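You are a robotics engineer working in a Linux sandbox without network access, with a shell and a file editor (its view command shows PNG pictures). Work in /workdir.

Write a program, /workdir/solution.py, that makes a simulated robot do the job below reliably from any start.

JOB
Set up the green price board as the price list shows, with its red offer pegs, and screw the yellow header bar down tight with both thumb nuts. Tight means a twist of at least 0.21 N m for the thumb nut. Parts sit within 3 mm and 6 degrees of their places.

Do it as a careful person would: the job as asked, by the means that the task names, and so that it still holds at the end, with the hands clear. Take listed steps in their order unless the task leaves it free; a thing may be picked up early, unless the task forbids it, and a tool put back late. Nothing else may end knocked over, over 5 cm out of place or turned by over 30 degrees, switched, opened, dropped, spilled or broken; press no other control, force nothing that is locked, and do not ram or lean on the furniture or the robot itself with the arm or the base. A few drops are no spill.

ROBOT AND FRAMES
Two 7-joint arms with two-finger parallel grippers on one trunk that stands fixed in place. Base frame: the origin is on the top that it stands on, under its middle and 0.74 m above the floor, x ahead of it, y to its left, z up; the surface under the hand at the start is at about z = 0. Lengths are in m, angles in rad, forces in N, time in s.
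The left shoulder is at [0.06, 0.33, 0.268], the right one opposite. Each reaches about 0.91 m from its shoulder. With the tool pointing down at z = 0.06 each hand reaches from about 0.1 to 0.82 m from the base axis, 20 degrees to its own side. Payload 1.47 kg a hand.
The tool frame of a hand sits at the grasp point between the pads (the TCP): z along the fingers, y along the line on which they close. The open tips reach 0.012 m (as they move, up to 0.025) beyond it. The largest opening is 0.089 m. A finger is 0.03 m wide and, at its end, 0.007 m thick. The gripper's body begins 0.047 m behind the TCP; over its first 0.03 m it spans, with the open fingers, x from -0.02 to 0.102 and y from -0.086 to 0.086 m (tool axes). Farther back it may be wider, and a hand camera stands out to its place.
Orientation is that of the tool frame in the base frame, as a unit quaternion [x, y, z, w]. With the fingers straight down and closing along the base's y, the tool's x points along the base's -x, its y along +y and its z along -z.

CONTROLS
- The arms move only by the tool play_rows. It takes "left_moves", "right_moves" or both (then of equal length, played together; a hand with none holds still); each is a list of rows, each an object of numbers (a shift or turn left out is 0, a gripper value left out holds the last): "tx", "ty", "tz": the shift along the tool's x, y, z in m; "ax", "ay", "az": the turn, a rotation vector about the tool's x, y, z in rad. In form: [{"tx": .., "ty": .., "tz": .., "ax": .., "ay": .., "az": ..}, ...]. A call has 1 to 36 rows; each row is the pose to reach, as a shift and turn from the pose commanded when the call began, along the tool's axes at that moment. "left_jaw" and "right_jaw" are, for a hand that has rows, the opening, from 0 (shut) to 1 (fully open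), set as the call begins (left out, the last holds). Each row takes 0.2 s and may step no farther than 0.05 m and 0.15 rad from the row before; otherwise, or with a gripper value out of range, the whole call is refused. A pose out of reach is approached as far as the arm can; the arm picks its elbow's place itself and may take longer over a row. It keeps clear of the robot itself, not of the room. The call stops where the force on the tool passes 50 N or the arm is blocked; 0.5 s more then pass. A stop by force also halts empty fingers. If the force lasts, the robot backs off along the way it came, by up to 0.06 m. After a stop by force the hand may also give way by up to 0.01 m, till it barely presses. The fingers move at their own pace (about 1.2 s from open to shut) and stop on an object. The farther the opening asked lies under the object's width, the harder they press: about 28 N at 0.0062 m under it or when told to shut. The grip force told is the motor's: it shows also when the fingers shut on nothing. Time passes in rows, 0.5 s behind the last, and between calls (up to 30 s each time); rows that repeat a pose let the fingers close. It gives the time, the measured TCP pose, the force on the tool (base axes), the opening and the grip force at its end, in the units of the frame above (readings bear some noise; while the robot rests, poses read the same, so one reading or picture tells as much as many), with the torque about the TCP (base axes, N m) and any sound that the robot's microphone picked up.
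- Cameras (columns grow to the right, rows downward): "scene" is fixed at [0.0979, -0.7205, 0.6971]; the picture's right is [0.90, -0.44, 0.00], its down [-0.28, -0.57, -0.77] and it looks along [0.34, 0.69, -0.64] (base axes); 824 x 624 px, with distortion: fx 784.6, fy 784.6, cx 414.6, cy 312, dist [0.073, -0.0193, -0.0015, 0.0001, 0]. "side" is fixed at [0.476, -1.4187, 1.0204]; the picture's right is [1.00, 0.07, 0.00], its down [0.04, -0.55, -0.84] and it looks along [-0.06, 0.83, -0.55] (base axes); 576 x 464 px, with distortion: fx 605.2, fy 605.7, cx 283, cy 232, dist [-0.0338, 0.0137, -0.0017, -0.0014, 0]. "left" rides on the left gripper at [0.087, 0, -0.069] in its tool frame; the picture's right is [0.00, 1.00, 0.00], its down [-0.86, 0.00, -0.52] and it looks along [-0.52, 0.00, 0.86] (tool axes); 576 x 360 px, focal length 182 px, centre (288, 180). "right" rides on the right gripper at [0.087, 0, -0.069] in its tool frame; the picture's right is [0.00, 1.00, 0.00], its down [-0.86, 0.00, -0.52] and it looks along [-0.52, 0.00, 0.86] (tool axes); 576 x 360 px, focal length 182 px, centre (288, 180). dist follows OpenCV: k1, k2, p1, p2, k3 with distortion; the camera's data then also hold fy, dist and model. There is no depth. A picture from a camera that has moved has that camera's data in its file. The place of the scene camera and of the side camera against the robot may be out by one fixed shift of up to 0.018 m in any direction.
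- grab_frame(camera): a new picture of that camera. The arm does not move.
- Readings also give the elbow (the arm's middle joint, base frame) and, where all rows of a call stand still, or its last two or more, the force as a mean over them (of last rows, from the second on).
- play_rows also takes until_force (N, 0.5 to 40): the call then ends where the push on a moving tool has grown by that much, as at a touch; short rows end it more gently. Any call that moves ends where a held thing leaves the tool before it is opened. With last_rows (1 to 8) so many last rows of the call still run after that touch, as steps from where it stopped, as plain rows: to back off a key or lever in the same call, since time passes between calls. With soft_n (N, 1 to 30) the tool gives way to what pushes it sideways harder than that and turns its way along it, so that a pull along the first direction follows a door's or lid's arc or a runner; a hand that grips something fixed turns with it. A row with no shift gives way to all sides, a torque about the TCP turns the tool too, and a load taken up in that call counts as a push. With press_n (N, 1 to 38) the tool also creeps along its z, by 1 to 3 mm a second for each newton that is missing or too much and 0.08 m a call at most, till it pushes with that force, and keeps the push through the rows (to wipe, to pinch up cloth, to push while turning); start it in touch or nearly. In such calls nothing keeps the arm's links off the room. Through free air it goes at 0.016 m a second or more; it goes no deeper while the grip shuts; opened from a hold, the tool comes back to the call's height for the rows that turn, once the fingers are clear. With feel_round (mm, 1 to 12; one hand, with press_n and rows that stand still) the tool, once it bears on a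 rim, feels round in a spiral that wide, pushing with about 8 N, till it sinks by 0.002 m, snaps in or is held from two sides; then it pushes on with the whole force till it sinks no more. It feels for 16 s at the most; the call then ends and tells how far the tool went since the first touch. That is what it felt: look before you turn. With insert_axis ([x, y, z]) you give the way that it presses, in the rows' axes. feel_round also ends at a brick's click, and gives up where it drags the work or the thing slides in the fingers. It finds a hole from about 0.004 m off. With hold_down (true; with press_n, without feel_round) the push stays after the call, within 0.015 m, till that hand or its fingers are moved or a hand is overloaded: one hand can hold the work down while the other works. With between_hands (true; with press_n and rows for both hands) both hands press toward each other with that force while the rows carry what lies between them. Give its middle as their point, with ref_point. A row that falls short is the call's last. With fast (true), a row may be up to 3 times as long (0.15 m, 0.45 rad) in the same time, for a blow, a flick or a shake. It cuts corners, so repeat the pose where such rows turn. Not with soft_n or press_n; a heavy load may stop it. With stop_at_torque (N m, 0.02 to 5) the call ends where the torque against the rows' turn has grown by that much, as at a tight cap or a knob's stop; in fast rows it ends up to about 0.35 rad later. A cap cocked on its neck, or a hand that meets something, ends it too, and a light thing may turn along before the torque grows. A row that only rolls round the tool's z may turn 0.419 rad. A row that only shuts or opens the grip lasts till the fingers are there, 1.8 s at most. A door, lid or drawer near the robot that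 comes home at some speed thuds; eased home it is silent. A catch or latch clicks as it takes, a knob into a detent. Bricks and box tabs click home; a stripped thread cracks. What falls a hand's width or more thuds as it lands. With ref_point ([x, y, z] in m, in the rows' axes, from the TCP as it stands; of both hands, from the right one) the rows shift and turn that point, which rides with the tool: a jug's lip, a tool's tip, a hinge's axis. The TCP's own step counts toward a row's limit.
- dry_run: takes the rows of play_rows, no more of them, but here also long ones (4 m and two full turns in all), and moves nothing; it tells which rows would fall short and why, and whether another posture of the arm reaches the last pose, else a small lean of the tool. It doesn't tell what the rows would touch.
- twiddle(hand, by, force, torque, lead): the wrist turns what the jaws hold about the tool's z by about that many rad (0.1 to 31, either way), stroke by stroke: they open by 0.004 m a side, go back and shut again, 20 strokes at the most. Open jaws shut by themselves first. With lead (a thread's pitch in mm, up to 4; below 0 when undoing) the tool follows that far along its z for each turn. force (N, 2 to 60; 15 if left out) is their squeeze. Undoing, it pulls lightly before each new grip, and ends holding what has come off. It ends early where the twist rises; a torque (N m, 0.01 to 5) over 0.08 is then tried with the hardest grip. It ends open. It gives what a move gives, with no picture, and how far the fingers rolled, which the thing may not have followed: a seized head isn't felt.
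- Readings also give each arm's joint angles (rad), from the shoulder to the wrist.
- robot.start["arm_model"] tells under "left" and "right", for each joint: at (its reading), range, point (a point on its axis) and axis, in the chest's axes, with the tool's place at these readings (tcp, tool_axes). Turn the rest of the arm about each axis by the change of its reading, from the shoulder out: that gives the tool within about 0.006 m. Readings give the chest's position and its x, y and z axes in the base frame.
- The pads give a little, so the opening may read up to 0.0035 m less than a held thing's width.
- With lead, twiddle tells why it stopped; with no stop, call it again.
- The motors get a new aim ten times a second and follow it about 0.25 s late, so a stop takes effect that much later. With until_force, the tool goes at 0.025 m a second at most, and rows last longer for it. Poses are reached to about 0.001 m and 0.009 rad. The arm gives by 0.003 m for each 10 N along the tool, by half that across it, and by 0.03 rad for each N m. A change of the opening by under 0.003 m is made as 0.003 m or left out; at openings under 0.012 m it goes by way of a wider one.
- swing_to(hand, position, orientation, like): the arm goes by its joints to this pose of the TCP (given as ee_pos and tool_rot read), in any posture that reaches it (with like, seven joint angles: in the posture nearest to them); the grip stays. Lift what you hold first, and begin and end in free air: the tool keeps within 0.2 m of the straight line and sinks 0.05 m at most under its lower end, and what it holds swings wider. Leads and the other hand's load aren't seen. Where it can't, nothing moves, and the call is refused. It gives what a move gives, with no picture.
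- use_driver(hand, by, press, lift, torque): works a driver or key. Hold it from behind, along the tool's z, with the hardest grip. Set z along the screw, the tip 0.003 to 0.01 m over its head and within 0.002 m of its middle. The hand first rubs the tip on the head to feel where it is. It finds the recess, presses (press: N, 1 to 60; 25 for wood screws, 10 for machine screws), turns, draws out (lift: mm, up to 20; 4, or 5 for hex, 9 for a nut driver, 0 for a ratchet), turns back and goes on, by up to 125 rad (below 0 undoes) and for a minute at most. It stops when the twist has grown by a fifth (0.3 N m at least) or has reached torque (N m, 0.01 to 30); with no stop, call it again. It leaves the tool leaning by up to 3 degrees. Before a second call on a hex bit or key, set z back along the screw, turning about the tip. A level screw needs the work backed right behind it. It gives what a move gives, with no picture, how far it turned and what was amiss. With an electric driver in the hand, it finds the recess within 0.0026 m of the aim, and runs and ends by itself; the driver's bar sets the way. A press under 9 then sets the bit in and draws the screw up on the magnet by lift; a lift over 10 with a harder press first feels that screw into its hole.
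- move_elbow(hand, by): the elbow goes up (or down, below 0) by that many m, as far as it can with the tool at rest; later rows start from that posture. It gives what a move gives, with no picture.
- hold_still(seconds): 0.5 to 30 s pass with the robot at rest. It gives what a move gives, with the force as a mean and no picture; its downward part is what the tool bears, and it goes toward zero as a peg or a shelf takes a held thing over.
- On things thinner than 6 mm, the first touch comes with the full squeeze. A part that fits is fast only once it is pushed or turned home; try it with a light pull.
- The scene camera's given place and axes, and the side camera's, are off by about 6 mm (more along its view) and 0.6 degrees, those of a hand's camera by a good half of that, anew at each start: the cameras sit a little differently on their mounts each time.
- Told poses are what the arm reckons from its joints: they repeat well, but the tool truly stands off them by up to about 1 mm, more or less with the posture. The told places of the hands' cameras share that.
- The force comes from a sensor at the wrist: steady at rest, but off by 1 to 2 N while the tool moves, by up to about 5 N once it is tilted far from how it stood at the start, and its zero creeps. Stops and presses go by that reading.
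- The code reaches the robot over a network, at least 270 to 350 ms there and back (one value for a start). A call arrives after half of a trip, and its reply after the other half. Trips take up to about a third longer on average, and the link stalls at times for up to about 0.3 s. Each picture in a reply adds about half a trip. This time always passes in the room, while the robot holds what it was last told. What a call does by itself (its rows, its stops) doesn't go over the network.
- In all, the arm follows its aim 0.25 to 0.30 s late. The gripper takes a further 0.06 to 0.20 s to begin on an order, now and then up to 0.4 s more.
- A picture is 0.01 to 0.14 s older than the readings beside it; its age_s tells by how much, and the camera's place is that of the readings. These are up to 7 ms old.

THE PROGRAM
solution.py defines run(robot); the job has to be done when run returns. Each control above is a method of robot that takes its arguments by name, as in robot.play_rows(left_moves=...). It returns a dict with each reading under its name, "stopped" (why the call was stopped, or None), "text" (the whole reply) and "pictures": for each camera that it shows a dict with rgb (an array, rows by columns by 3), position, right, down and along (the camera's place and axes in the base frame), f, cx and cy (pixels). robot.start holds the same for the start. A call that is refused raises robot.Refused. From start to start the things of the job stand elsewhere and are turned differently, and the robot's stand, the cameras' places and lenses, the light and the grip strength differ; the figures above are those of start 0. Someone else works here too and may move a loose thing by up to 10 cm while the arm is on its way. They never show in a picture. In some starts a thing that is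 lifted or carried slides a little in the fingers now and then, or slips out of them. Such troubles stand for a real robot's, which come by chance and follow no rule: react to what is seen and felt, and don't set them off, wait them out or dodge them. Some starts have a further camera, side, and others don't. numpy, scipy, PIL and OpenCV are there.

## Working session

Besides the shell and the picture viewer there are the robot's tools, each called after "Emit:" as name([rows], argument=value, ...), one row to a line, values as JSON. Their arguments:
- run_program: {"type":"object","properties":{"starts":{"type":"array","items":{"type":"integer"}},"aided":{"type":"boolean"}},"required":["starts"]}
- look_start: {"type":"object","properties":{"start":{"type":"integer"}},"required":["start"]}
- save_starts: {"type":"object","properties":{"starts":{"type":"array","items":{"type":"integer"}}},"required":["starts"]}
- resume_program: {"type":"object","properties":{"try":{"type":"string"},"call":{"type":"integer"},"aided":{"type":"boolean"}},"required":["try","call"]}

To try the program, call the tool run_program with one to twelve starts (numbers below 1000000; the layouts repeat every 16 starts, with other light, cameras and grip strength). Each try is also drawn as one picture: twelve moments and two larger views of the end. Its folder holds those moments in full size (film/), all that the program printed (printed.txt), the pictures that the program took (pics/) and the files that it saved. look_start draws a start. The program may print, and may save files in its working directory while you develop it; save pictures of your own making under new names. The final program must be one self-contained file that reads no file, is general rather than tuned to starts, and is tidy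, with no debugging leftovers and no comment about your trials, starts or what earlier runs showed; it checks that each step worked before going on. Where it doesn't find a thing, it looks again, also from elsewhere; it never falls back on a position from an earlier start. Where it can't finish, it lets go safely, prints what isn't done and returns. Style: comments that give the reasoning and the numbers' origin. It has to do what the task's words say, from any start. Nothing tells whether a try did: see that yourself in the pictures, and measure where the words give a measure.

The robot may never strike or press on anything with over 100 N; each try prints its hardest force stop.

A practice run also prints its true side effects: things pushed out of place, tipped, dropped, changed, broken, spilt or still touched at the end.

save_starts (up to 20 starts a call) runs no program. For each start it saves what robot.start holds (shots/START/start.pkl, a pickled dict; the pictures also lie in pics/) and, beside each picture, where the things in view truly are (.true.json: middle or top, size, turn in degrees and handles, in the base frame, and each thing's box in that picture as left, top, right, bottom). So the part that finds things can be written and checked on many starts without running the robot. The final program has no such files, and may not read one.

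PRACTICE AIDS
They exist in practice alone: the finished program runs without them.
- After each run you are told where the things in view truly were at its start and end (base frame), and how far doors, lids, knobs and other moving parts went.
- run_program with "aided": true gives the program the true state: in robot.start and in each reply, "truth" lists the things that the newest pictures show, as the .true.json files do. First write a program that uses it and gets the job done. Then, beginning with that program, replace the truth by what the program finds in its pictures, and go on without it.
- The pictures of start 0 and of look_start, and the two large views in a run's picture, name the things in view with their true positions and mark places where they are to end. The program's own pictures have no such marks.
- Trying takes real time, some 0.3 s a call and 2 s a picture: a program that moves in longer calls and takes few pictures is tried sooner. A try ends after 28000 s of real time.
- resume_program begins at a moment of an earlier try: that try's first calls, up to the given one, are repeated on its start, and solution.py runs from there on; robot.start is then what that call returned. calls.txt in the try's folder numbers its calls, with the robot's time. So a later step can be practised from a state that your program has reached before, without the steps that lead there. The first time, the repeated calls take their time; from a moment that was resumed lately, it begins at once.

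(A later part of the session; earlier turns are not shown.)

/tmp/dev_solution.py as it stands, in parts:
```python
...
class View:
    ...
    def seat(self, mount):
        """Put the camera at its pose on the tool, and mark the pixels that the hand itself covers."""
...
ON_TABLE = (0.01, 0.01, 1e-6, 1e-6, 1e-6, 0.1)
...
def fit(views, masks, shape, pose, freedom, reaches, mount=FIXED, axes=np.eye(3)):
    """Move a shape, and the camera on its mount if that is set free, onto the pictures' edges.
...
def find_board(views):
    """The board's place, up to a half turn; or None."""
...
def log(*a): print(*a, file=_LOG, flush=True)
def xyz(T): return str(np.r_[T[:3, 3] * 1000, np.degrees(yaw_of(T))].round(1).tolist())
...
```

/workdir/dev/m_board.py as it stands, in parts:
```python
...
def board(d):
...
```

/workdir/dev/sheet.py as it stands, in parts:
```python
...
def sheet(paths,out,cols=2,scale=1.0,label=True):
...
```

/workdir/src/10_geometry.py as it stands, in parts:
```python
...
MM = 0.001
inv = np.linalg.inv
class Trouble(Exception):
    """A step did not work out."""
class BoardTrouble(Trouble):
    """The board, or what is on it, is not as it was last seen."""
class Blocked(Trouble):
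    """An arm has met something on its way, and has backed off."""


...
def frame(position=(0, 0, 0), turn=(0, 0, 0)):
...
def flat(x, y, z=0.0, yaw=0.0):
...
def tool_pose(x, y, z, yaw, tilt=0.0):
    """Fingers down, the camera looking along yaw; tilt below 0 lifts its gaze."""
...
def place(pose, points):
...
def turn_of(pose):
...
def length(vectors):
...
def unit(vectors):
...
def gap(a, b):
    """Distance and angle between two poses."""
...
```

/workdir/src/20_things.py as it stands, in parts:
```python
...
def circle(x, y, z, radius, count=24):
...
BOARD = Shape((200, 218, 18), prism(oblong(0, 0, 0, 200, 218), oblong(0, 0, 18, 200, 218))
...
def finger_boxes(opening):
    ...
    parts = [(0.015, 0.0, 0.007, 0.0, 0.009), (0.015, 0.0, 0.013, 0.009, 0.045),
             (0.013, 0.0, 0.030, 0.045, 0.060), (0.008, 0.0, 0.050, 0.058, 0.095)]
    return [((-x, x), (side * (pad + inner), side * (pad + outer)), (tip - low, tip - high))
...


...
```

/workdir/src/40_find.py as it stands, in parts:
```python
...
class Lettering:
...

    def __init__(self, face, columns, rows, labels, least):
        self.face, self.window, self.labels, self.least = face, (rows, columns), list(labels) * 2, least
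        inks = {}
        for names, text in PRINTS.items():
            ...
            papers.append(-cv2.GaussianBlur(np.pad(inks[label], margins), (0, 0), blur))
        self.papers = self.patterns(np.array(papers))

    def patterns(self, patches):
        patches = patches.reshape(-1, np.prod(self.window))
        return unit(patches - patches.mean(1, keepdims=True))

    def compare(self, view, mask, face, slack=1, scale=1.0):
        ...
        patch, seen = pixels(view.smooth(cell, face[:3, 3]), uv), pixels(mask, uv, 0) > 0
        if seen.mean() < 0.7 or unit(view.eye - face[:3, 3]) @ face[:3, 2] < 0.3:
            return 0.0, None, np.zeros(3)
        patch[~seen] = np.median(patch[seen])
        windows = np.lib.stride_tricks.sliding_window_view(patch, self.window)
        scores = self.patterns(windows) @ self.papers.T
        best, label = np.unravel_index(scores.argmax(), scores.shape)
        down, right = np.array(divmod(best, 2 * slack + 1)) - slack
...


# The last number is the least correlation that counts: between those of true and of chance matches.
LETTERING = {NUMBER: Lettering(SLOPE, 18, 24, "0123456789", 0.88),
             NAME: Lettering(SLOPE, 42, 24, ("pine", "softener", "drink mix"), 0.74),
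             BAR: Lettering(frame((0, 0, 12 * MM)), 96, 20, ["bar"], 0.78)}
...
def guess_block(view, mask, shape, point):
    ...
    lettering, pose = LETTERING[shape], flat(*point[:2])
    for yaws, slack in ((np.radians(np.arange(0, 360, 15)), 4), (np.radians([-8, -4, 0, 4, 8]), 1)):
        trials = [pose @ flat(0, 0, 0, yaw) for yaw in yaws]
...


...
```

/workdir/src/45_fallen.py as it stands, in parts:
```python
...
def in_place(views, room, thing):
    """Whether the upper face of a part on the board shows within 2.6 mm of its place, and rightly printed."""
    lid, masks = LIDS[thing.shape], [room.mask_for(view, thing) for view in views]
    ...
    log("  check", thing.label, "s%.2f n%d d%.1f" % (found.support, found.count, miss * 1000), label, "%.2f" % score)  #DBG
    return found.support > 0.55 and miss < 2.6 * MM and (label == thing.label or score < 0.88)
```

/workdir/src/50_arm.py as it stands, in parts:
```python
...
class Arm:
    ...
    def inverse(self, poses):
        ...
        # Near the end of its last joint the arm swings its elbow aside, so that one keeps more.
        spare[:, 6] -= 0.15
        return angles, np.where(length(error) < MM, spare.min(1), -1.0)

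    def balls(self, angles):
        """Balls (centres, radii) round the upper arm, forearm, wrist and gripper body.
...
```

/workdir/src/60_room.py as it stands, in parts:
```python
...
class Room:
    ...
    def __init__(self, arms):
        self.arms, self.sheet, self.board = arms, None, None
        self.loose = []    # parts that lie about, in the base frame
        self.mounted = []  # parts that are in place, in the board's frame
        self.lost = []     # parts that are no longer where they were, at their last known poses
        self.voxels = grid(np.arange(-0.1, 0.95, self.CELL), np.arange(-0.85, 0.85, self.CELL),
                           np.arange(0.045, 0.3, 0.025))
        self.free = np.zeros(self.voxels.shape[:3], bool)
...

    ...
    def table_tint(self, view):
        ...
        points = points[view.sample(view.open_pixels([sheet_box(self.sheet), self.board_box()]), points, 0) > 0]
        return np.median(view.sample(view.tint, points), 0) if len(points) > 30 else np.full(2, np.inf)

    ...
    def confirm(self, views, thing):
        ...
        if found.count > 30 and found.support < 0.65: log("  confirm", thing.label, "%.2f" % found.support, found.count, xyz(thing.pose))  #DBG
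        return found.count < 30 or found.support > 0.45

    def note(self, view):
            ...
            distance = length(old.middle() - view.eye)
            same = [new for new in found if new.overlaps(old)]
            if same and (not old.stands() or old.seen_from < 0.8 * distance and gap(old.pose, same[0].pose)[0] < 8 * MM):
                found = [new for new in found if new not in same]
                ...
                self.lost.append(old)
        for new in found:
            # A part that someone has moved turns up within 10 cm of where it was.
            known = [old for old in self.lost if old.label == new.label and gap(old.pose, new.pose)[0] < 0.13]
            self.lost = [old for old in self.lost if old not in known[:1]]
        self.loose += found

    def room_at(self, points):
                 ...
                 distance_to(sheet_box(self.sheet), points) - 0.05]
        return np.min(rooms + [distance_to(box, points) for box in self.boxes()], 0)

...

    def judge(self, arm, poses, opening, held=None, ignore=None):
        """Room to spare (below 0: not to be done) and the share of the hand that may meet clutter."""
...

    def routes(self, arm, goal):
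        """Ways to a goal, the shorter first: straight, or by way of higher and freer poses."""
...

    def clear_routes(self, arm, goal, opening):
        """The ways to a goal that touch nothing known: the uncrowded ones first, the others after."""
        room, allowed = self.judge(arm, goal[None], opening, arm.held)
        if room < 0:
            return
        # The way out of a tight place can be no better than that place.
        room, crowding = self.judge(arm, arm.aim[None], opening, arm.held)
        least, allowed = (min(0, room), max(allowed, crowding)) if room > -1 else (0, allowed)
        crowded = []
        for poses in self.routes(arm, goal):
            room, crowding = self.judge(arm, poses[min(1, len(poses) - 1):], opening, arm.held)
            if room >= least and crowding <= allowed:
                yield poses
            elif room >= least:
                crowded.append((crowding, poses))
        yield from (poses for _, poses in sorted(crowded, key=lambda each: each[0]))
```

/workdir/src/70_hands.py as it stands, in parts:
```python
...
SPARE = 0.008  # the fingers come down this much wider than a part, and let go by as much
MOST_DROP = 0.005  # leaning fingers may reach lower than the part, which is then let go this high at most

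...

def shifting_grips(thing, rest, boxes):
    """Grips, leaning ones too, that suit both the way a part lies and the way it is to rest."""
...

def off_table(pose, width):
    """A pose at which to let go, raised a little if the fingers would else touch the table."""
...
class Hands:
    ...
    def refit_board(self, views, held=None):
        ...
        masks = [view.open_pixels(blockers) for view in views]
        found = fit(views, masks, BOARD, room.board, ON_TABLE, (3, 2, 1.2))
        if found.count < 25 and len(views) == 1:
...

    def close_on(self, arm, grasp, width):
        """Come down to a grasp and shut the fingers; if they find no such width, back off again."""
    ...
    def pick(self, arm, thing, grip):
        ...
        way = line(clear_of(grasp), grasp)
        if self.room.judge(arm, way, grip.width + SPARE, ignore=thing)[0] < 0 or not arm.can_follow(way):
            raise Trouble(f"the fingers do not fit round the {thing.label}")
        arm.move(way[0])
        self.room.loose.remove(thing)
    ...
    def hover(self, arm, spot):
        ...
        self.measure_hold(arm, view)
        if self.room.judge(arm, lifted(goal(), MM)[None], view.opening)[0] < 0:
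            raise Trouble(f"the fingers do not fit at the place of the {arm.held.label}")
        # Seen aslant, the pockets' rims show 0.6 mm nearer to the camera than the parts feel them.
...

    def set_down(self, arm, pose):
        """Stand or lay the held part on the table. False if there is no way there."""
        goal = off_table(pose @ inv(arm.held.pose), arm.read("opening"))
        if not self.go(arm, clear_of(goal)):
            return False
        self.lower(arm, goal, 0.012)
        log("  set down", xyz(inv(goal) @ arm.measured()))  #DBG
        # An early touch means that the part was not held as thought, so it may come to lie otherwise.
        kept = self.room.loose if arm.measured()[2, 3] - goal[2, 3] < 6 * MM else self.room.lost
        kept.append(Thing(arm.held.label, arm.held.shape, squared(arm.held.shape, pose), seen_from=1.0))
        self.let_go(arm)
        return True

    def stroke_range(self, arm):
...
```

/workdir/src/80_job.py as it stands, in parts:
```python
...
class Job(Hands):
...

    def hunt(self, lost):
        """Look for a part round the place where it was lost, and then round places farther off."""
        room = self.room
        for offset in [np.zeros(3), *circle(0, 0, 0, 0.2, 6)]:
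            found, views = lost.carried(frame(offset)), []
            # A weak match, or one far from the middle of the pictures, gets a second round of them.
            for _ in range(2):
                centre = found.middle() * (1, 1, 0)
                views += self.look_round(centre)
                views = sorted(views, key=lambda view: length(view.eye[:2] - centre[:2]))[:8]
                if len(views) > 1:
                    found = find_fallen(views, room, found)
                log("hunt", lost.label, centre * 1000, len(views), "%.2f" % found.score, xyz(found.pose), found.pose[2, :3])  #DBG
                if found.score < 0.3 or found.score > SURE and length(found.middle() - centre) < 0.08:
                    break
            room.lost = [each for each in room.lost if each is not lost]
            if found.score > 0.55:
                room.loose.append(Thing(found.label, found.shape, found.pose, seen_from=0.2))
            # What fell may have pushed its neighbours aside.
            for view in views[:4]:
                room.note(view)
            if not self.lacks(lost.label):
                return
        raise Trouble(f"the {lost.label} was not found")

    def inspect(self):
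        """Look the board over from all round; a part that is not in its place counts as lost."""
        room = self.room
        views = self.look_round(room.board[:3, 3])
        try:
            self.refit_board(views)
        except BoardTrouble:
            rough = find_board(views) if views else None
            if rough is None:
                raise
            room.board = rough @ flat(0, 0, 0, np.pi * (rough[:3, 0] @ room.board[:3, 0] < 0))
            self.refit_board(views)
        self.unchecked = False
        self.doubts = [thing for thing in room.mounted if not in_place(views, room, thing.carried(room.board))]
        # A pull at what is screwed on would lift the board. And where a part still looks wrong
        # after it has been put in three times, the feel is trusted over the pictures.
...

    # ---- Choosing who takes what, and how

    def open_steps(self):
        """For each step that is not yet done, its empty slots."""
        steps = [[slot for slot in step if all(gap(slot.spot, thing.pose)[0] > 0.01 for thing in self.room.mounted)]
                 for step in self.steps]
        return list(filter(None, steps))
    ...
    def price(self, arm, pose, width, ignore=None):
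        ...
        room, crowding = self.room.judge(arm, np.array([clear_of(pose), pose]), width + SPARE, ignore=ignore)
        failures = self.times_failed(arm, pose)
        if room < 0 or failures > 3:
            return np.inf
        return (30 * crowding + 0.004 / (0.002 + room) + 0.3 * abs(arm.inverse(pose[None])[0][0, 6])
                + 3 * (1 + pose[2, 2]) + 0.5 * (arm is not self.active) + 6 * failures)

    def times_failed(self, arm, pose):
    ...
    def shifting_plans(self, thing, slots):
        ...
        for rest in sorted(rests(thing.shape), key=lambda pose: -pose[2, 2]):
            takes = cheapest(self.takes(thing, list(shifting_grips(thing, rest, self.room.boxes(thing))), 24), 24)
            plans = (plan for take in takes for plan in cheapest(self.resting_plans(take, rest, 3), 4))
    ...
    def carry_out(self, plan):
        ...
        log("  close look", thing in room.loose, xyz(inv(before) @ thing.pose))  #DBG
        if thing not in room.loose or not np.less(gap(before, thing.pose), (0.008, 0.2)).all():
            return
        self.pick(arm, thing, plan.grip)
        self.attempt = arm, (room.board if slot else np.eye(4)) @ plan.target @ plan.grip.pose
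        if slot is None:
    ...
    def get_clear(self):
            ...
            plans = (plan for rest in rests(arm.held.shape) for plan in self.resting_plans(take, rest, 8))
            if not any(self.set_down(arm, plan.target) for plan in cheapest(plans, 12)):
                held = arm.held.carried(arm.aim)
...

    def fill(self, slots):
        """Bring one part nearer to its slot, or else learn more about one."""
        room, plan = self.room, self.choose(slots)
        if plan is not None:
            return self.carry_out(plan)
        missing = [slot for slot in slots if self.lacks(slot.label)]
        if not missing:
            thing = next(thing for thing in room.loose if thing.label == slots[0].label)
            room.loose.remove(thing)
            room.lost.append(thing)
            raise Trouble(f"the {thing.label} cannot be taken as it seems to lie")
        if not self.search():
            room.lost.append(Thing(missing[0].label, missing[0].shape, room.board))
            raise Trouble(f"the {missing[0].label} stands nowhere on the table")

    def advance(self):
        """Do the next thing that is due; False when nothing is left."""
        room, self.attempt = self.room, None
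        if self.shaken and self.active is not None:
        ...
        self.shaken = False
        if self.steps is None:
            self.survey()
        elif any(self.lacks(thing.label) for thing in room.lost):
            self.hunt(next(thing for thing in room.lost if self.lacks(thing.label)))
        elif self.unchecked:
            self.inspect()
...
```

View /workdir/view/a.png

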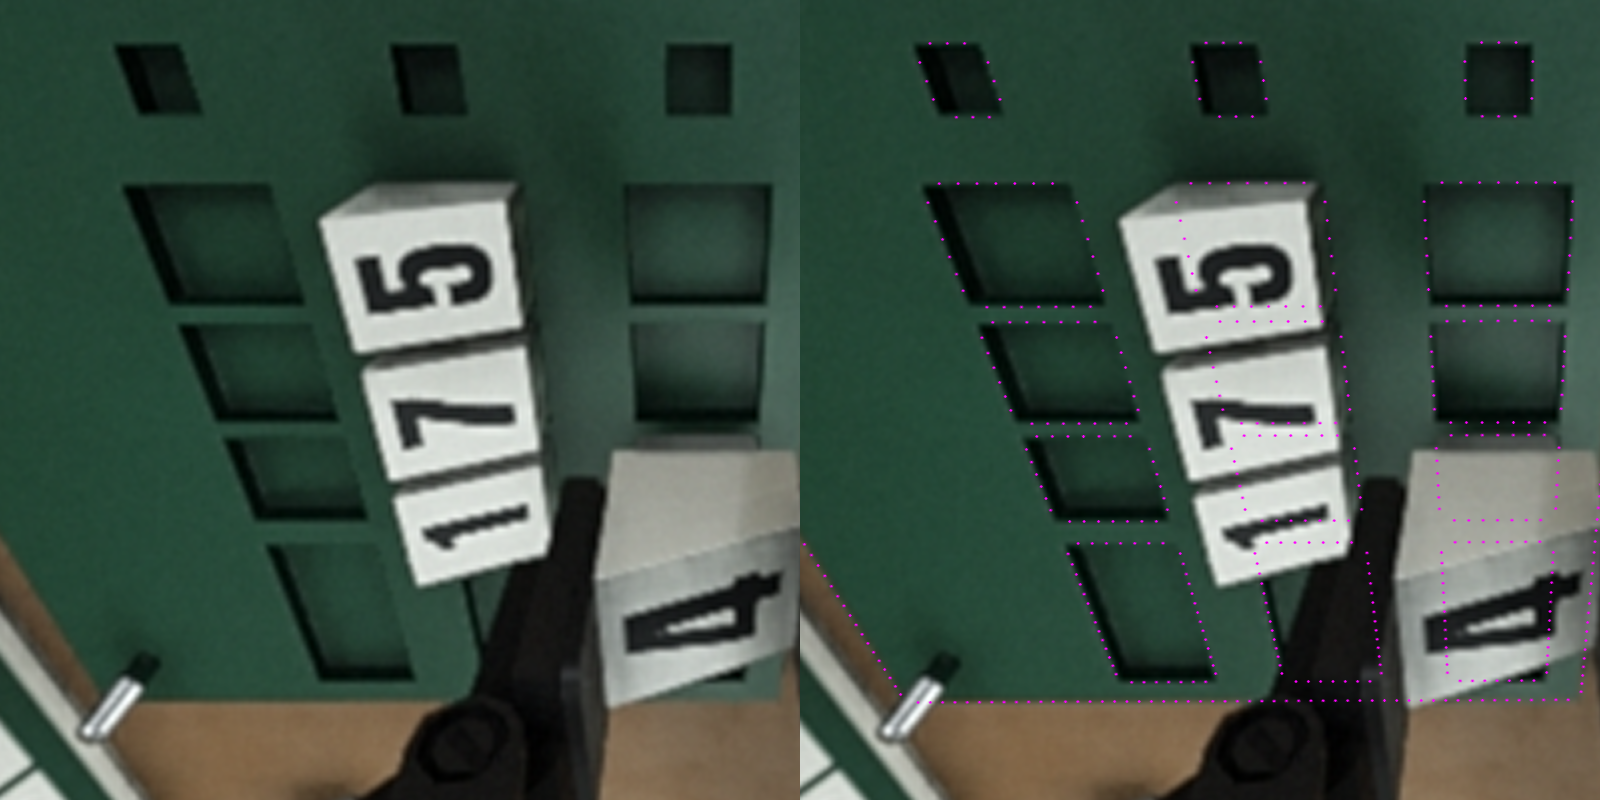

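```bash
cd /workdir && python - <<'E'
import re
def sub(f,a,b,n=1):
    s=open('src/'+f).read(); assert s.count(a)>=1,(f,a); assert n!=1 or s.count(a)==1,(f,a,s.count(a)); open('src/'+f,'w').write(s.replace(a,b))
# ---- lettering
sub('40_find.py','''    def __init__(self, face, columns, rows, labels, least):
        self.face, self.window, self.labels, self.least = face, (rows, columns), list(labels) * 2, least
''','''    def __init__(self, face, columns, rows, labels, least, stray=4):
        self.face, self.window, self.labels, self.least = face, (rows, columns), list(labels) * 2, least
        self.stray = stray  # by how many cells the darkest spot may lie off the print's middle
''')
sub('40_find.py','''        self.papers = self.patterns(np.array(papers))

    def patterns(self, patches):
        patches = patches.reshape(-1, np.prod(self.window))
        return unit(patches - patches.mean(1, keepdims=True))
''','''        papers = np.reshape(papers, (len(papers), -1))
        self.papers = unit(papers - papers.mean(1, keepdims=True))
''')
sub('40_find.py','''        if seen.mean() < 0.7 or unit(view.eye - face[:3, 3]) @ face[:3, 2] < 0.3:
            return 0.0, None, np.zeros(3)
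        patch[~seen] = np.median(patch[seen])
        windows = np.lib.stride_tricks.sliding_window_view(patch, self.window)
        scores = self.patterns(windows) @ self.papers.T
''','''        if seen[slack:-slack, slack:-slack].mean() < 0.7 or unit(view.eye - face[:3, 3]) @ face[:3, 2] < 0.3:
            return 0.0, None, np.zeros(3)
        patch = (patch - np.median(patch[seen])) * seen
        windows = np.lib.stride_tricks.sliding_window_view(patch, self.window).reshape(-1, self.papers.shape[1])
        spreads = np.einsum("ij,ij->i", windows, windows) - windows.sum(1) ** 2 / windows.shape[1]
        scores = windows @ self.papers.T / np.sqrt(np.maximum(spreads, 1))[:, None]
''')
sub('40_find.py','''("pine", "softener", "drink mix"), 0.74),''','''("pine", "softener", "drink mix"), 0.78, stray=13),''')
sub('40_find.py','''# The last number is the least correlation that counts''','''# The fraction is the least correlation that counts''')
sub('40_find.py','''np.arange(0, 360, 15)), 4), (np.radians([-8, -4, 0, 4, 8]), 1)):''','''np.arange(0, 360, 15)), lettering.stray), (np.radians([-8, -4, 0, 4, 8]), 1)):''')
# ---- hand model
sub('20_things.py','''             (0.013, 0.0, 0.030, 0.045, 0.060), (0.008, 0.0, 0.050, 0.058, 0.095)]''','''             (0.013, 0.0, 0.033, 0.045, 0.066), (0.008, 0.0, 0.052, 0.066, 0.095)]''')
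# ---- joint 6
sub('50_arm.py','''        spare[:, 6] -= 0.15
''','''        spare[:, 6] -= 0.15
        # With the hand in line with the forearm, the wrist may flip over into a cramped posture.
        spare[:, 5] = np.minimum(spare[:, 5], angles[:, 5] - 0.2)
''')
# ---- room
sub('60_room.py','''        self.arms, self.sheet, self.board = arms, None, None
''','''        self.arms, self.sheet, self.board = arms, None, None
        # Dry runs show that the robot keeps its hands 83 mm off the axis of an arm's foot.
        self.rods = TRUNK + [((*arm.base, 0), (*arm.base, top), radius)
                             for arm in arms for top, radius in ((0.27, 0.052), (0.06, 0.084))]
''')
s=open('src/60_room.py').read()
a=s.index('    def judge(self'); b=s.index('    def routes(self')
s=s[:a]+'''    def clearance(self, points, boxes=(), radii=0.0):
        """How far points, or balls, keep off the robot's stand, the table, the list, the wall and some boxes."""
        rooms = [distance_to_rod(*rod, points) for rod in self.rods] + [points[..., 2] - MM]
        if self.sheet is not None:
            rooms += [distance_to(sheet_box(self.sheet), points) - 2 * MM,
                      self.sheet[0, 3] + WALL_BEHIND_LIST - points[..., 0]]
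        low = points[points[..., 2] < 0.1]
        return min([(np.min(rooms, 0) - radii).min()] + [distance_to(box, low).min(initial=1) - MM for box in boxes])

    def judge(self, arm, poses, opening, held=None, ignore=None):
        """Room to spare (below 0: not to be done) and the share of the hand that may meet clutter."""
        angles, spare = arm.inverse(poses)
        if spare.min() < 0.02:
            return -1.0, 1.0
        points = hand_points(opening)
        if held is not None:
            points = np.vstack([points, place(held.pose, held.shape.points[::4])])
        hand = points @ poses[:, :3, :3].transpose(0, 2, 1) + poses[:, None, :3, 3]
        balls, radii = arm.balls(angles)
        other, = (each for each in self.arms if each is not arm)
        far, far_radii = other.balls(other.resting[None])
        between = (length(balls[:, :, None] - far) - radii[:, None] - far_radii).min() - 0.03
        # The first six balls are the shoulder, the upper arm and the elbow.
        spots = np.concatenate([hand, balls[:, 6:]], 1)
        sizes = np.r_[np.zeros(len(points)), radii[6:]]
        room = self.clearance(spots, () if self.board is None else self.boxes(ignore), sizes)
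        crowded = self.height_at(spots) > spots[..., 2] - sizes
        return min(room, between), crowded.mean(1).max()

'''+s[b:]
a=s.index('    def clear_routes(self')
s=s[:a]+'''    def clear_routes(self, arm, goal, opening):
        """The ways to a goal that touch nothing known: the roomy and uncrowded ones first."""
        room_there, allowed = self.judge(arm, goal[None], opening, arm.held)
        if room_there < 0:
            return
        # The way out of a tight place can be no better than that place.
        room_here, crowding = self.judge(arm, arm.aim[None], opening, arm.held)
        least, allowed = (min(0, room_here), max(allowed, crowding)) if room_here > -1 else (0, allowed)
        others = []
        for poses in self.routes(arm, goal):
            room, crowding = self.judge(arm, poses[min(1, len(poses) - 1):], opening, arm.held)
            if room >= max(least, min(5 * MM, room_here, room_there) - 0.5 * MM) and crowding <= allowed:
                yield poses
            elif room >= least:
                others.append((crowding - room, poses))
        yield from (poses for _, poses in sorted(others, key=lambda each: each[0]))
'''
open('src/60_room.py','w').write(s)
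sub('60_room.py','''        return found.count < 30 or found.support > 0.45
''','''        # On bare table, grain and shadows match up to half of the edges. A fallen part's pose is less sure.
        return found.count < 30 or found.support > (0.6 if thing.stands() else 0.45)
''')
sub('60_room.py','''            same = [new for new in found if new.overlaps(old)]
''','''            same = [new for new in found if new.overlaps(old)] or [
                new for new in found if new.label == old.label and gap(old.pose, new.pose)[0] < 0.03
                and not any(new.overlaps(other) for other in self.loose)]
''')
sub('60_room.py','''        for new in found:
            # A part that someone has moved turns up within 10 cm of where it was.
            known = [old for old in self.lost if old.label == new.label and gap(old.pose, new.pose)[0] < 0.13]
            self.lost = [old for old in self.lost if old not in known[:1]]
        self.loose += found
''','''        self.loose += found
''')
sub('60_room.py','''        self.lost = []     # parts that are no longer where they were, at their last known poses
''','''        self.lost = []     # parts that are no longer where they were, at their last known poses
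        self.bumps = []    # boxes round places where something unseen was felt
''')
sub('60_room.py','''[distance_to(box, points) for box in self.boxes()], 0)''','''[distance_to(box, points) for box in self.boxes() + self.bumps], 0)''')
# ---- grips
s=open('src/70_hands.py').read()
a=s.index('def shifting_grips('); b=s.index('def off_table(')
s=s[:a]+'''def shifting_grips(thing, rest, room):
    """Grips, leaning ones too, that suit both the way a part lies and the way it is to rest."""
    shape, boxes = thing.shape, [box for box in room.boxes(thing) if distance_to(box, thing.middle()) < 0.16]
    # Heights on the part's axis, for fingers from above and from below, and how far (mm) past
    # them the fingertips may go. A round head is squeezed out unless 4 mm of its axis are gripped.
    if shape is BAR:
        cores, depths, steps = [6 * MM] * 2, (4, 2, 0), 2
    elif shape in LETTERING:
        cores, depths, steps = [13 * MM] * 2, (4, 1, -2, -5, -8), 4
    else:
        cores, depths, steps = (shape.size[2] - 4 * MM, shape.neck + 4 * MM), (6, 4, 2, 1, 0), 12
    # The bar can be gripped across only, but anywhere along it; and to get a finger in between
    # it and the price list, the hand has to lean sideways.
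    alongs, leans = ((0, -0.035, 0.035, -0.065, 0.065, -0.09, 0.09), (0, -0.12, 0.12)) if shape is BAR else ([0], [0])
    for along, yaw, tilt, lean in itertools.product(alongs, np.arange(steps) * 2 * np.pi / steps,
                                                    np.arange(24) * np.pi / 12, leans):
        centred = tool_pose(along, 0, cores[int(np.cos(tilt) < 0)], yaw, tilt)
        width = np.abs(centred[:2, 1]) @ shape.size[:2] if shape in LETTERING else shape.size[0]
        resting = rolled(shape, rest, centred)
        slants = np.array([thing.pose[2, :3], resting[2, :3]]) @ centred[:3, :3]
        if (np.abs(slants[:, 1]) < (0.75, 0.05)).all() and slants[:, 2].max() < -0.4:
            hand = np.vstack([hand_points(width), hand_points(width + SPARE)])
            grips = []
            for x, depth in itertools.product(range(-10, 11, 2), depths):
                pose = frame(centred[:3, 3], (lean, 0, 0)) @ frame(turn=turn_of(centred))
                pose = pose @ frame((x * MM, 0, depth * MM)) @ behind_tips(width)
                drop = max(0, 1.5 * MM - place(resting @ pose, hand)[:, 2].min())
                flaw = 0.1 * abs(x) + 0.2 * (depths[0] - depth) + drop / MM + 30 * abs(along) + 15 * abs(lean)
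                if drop < MOST_DROP and place(thing.pose @ pose, hand)[:, 2].min() > 2 * MM:
                    grips.append(Grip(pose, width, flaw))
            yield from itertools.islice((grip for grip in sorted(grips, key=lambda each: each.flaw)
                                         if room.clearance(place(thing.pose @ grip.pose, hand), boxes) > 0.5 * MM), 1)


'''+s[b:]
a=s.index('        found = fit(views, masks, BOARD, room.board, ON_TABLE, (3, 2, 1.2))'); b=s.index('    def close_on(')
s=s[:a]+'''        for reaches in ((3, 2, 1.2), (20, 12, 8, 5, 3, 2, 1.2)):
            found = fit(views, masks, BOARD, room.board, ON_TABLE, reaches)
            if found.count < 25 and len(views) == 1:
                return  # too little of it shows to know better
            # With its posture, the arm's reckoning of the camera is out by a mm or two and 0.006 rad.
            # The board is level, so where it seems not to be, the camera is put right.
            seemings = [fit([view], [mask], BOARD, found.pose, (MM,) * 3 + (0.005,) * 3, (2, 1.2))
                        for view, mask in zip(views, masks)]
            log("  board", xyz(inv(room.board) @ found.pose), "%.2f" % found.support, found.count, ["%.2f" % each.support for each in seemings])  #DBG
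            if sum(each.count * (each.support - 0.65) for each in seemings) > 0:
                room.board = found.pose
                for view, seeming in zip(views, seemings):
                    view.seat(inv(view.tool) @ room.board @ inv(seeming.pose) @ view.camera)
                return
        raise BoardTrouble("the board is not where it was")

'''+s[b:]
open('src/70_hands.py','w').write(s)
sub('70_hands.py','''        if self.room.judge(arm, way, grip.width + SPARE, ignore=thing)[0] < 0 or not arm.can_follow(way):
            raise Trouble(f"the fingers do not fit round the {thing.label}")
''','''        if self.room.judge(arm, way, grip.width + SPARE, ignore=thing)[0] < -LEEWAY or not arm.can_follow(way):
            raise Blocked(f"the fingers do not fit round the {thing.label}")
''')
sub('70_hands.py','''view.opening)[0] < 0:
            raise Trouble(f"the fingers do not fit at''','''view.opening)[0] < -LEEWAY:
            raise Trouble(f"the fingers do not fit at''')
sub('70_hands.py','''MOST_DROP = ''','''LEEWAY = 0.001  # a plan keeps this much room at least, which a closer look may use up
MOST_DROP = ''')
sub('10_geometry.py','''"""An arm has met something on its way, and has backed off."""''','''"""An arm has met something on its way, or would."""''')
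sub('70_hands.py','''    def set_down(self, arm, pose):
        """Stand or lay the held part on the table. False if there is no way there."""
        goal = off_table(pose @ inv(arm.held.pose), arm.read("opening"))
        if not self.go(arm, clear_of(goal)):
            return False
        self.lower(arm, goal, 0.012)
        log("  set down", xyz(inv(goal) @ arm.measured()))  #DBG
        # An early touch means that the part was not held as thought, so it may come to lie otherwise.
        kept = self.room.loose if arm.measured()[2, 3] - goal[2, 3] < 6 * MM else self.room.lost
        kept.append(Thing(arm.held.label, arm.held.shape, squared(arm.held.shape, pose), seen_from=1.0))
        self.let_go(arm)
        return True
''','''    def set_down(self, arm, pose, anyhow=False):
        """Stand or lay the held part on the table. False if there is no way there."""
        goal = off_table(pose @ inv(arm.held.pose), arm.read("opening"))
        if not self.go(arm, clear_of(goal)):
            return False
        self.lower(arm, goal, 0.012)
        log("  set down", xyz(inv(goal) @ arm.measured()))  #DBG
        # An early touch means that something stands there, or that the part is not held as thought.
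        thing = Thing(arm.held.label, arm.held.shape, squared(arm.held.shape, pose), seen_from=1.0)
        early = arm.measured()[2, 3] - goal[2, 3] > 6 * MM
        if early and not anyhow:
            self.room.bumps.append(Box(thing.box().pose, thing.box().half + 0.02))
            arm.move(clear_of(goal))
            return False
        (self.room.lost if early else self.room.loose).append(thing)
        self.let_go(arm)
        return True
''')
# ---- job
sub('80_job.py','''self.set_down(arm, plan.target) for plan in cheapest(plans, 12)):''','''self.set_down(arm, plan.target, anyhow=True) for plan in cheapest(plans, 12)):''')
sub('80_job.py','''list(shifting_grips(thing, rest, self.room.boxes(thing)))''','''list(shifting_grips(thing, rest, self.room))''')
sub('80_job.py','''        failures = self.times_failed(arm, pose)
        if room < 0 or failures > 3:
            return np.inf
        return (30 * crowding + 0.004 / (0.002 + room) + 0.3 * abs(arm.inverse(pose[None])[0][0, 6])
''','''        failures = self.times_failed(arm, pose)
        if room < 0 or failures > 3:
            return np.inf
        (angles,), (spare,) = arm.inverse(pose[None])
        return (30 * crowding + 0.004 / (0.002 + room) + 0.3 * abs(angles[6]) + 5 * (spare < 0.06)
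''')
sub('80_job.py','''        if thing not in room.loose or not np.less(gap(before, thing.pose), (0.008, 0.2)).all():
            return
''','''        if thing not in room.loose or not np.less(gap(before, thing.pose), (0.008, 0.2)).all():
            self.failures.append(self.attempt)
            return
''')
s=open('src/80_job.py').read()
a=s.index('    def hunt(self'); b=s.index('    # ---- Choosing who')
s=s[:a]+'''    def hunt(self, lost):
        """Look for a part round the place where it was lost, and then round places farther off."""
        room = self.room
        room.lost.remove(lost)
        for offset in [np.zeros(3), *circle(0, 0, 0, 0.2, 6)]:
            found, views = lost.carried(frame(offset)), []
            # A weak match, or one far from the middle of the pictures, gets a second round of them.
            for _ in range(2):
                centre = found.middle() * (1, 1, 0)
                views += self.look_round(centre)
                views = sorted(views, key=lambda view: length(view.eye[:2] - centre[:2]))[:8]
                if len(views) > 1:
                    found = find_fallen(views, room, found)
                log("hunt", lost.label, centre * 1000, len(views), "%.2f" % found.score, xyz(found.pose), found.pose[2, :3], room.lookup(room.bare, found.middle()))  #DBG
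                # Far from where the part was, and where the table has never been bare, a match is something else.
                near = length(found.middle() - lost.middle()) < 0.15 or not self.on_table(found)
                if not near and not room.lookup(room.bare, found.middle()):
                    found.score = 0.0
                if found.score < 0.3 or found.score > SURE and length(found.middle() - centre) < 0.08:
                    break
            if found.score > (0.55 if near else 0.65):
                room.loose.append(Thing(found.label, found.shape, found.pose, seen_from=0.2))
            # What fell may have pushed its neighbours aside.
            for view in views[:4]:
                room.note(view)
            if not self.lacks(lost.label):
                return
        raise Trouble(f"the {lost.label} was not found")

    def look_over_board(self, arms):
        """Pictures of the board from all round, and its place anew, even if it has been pushed far."""
        room = self.room
        views = self.look_round(room.board[:3, 3], arms)
        try:
            self.refit_board(views)
        except BoardTrouble:
            rough = find_board(views) if views else None
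            if rough is None:
                raise
            room.board = rough @ flat(0, 0, 0, np.pi * (rough[:3, 0] @ room.board[:3, 0] < 0))
            self.refit_board(views)
        return views

    def inspect(self):
        """Check the parts on the board; one that neither camera shows in its place counts as lost."""
        room, doubts = self.room, self.room.mounted
        arms = self.arms_for(room.board[:3, 3])
        for order in (arms, arms[::-1]):
            views = self.look_over_board(order)
            doubts = [thing for thing in doubts if not in_place(views, room, thing.carried(room.board))]
            if not doubts:
                break
        self.doubts, self.unchecked = doubts, False
        # A pull at what is screwed on would lift the board. And where a part still looks wrong
        # after it has been put in three times, the feel is trusted over the pictures.
        fastened = (BAR, NUT) if self.slack_nut or any(thing.shape is NUT for thing in room.mounted) else ()
        for thing in doubts:
            if thing.shape not in fastened and self.redone.count(thing.label) < 2:
                log("UNMOUNT", thing.label)  #DBG
                self.redone.append(thing.label)
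                room.mounted.remove(thing)
                room.lost.append(thing.carried(room.board))

'''+s[b:]
a=s.index('    def fill(self'); b=s.index('    def advance(self')
s=s[:a]+'''    def fill(self, slots):
        """Bring one part nearer to its slot, or else learn more about one."""
        # A part that has not been found may stand in the way, so the search comes first.
        if any(self.lacks(slot.label) for step in self.open_steps() for slot in step) and self.search():
            return
        room, plan = self.room, self.choose(slots)
        if plan is not None:
            return self.carry_out(plan)
        for slot in slots:
            if self.lacks(slot.label):
                room.lost.append(Thing(slot.label, slot.shape, room.board))
                raise Trouble(f"the {slot.label} stands nowhere on the table")
        thing = next(thing for thing in room.loose if thing.label == slots[0].label)
        room.loose.remove(thing)
        room.lost.append(thing)
        raise Trouble(f"the {thing.label} cannot be taken as it seems to lie")

'''+s[b:]
open('src/80_job.py','w').write(s)
sub('80_job.py','''        if self.steps is None:
            self.survey()
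        elif any(self.lacks(thing.label) for thing in room.lost):
            self.hunt(next(thing for thing in room.lost if self.lacks(thing.label)))
''','''        room.lost = [thing for thing in room.lost if self.lacks(thing.label)]
        if self.steps is None:
            self.survey()
        elif room.lost:
            self.hunt(room.lost[-1])
''')
sub('80_job.py','''for thing in self.room.mounted)]
                 for step in self.steps]''','''for thing in self.room.mounted)]
                 for step in self.steps or []]''')
sub('45_fallen.py','''within 2.6 mm of its place''','''within 3 mm of its place''')
sub('45_fallen.py','''miss < 2.6 * MM''','''miss < 3 * MM''')
sub('60_room.py','''if len(points) > 30 else np.full(2, np.inf)''','''if len(points) > 30 else np.full(2, 99.0)''')
E
sed -n '/def table_tint/,/^$/p' src/60_room.py
(python dev/t_survey.py 029_start56 029_start57 029_start58 029_start59 027_start48 027_start49 027_start50 027_start51 > /tmp/a.txt &  python dev/t_survey.py 029_start60 029_start61 029_start62 029_start63 027_start52 027_start53 027_start54 027_start55; wait; cat /tmp/a.txt)
```

```text
    def table_tint(self, view):
        """The table's colour, as it is round the board and where it was seen bare."""
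        rings = place(self.board, np.vstack([circle(0, 0, 0, radius, 60) for radius in (0.16, 0.2, 0.25)]))
        points = np.vstack([rings, self.voxels[self.bare, 0][::7] * (1, 1, 0)])
        points = points[view.sample(view.open_pixels([sheet_box(self.sheet), self.board_box()]), points, 0) > 0]
        return np.median(view.sample(view.tint, points), 0) if len(points) > 30 else np.full(2, 99.0)

029_start60 missing {'bar': 1} extra {} [] 105s
029_start61 missing {'nut': 1} extra {} [] 88s
029_start62 missing {} extra {} [] 75s
029_start63 missing {} extra {} [] 74s
027_start52 missing {} extra {} [] 102s
027_start53 missing {} extra {} [] 81s
Still running in the background as job /tmp/bash_jobs.1000/73a300f5fa46 (pid 7667).
```

```bash
cd /workdir; ls /tmp/bash_jobs.1000/73a300f5fa46; cat /tmp/bash_jobs.1000/73a300f5fa46/rc; tail -40 /tmp/bash_jobs.1000/73a300f5fa46/stdout; echo ----; tail -40 /tmp/a.txt; wc -l src/*
```

```text
pid
stderr
stdout
waiter
    def table_tint(self, view):
        """The table's colour, as it is round the board and where it was seen bare."""
        rings = place(self.board, np.vstack([circle(0, 0, 0, radius, 60) for radius in (0.16, 0.2, 0.25)]))
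        points = np.vstack([rings, self.voxels[self.bare, 0][::7] * (1, 1, 0)])
        points = points[view.sample(view.open_pixels([sheet_box(self.sheet), self.board_box()]), points, 0) > 0]
        return np.median(view.sample(view.tint, points), 0) if len(points) > 30 else np.full(2, 99.0)

029_start60 missing {'bar': 1} extra {} [] 105s
029_start61 missing {'nut': 1} extra {} [] 88s
029_start62 missing {} extra {} [] 75s
029_start63 missing {} extra {} [] 74s
027_start52 missing {} extra {} [] 102s
027_start53 missing {} extra {} [] 81s
----
029_start56 missing {} extra {'1': 1} [('1', [410.0, 227.0, 0.0, 89.0], np.float64(1.46), np.float64(0.3))] 112s
029_start57 missing {} extra {} [] 115s
029_start58 missing {} extra {} [] 87s
029_start59 missing {} extra {} [] 106s
027_start48 missing {'nut': 1} extra {} [] 75s
   107 src/10_geometry.py
   197 src/20_things.py
   208 src/30_view.py
    91 src/35_prints.py
   152 src/40_find.py
   170 src/45_fallen.py
   204 src/50_arm.py
   197 src/60_room.py
   368 src/70_hands.py
   424 src/80_job.py
  2118 totalcat: /tmp/bash_jobs.1000/73a300f5fa46/rc: No such file or directory
```

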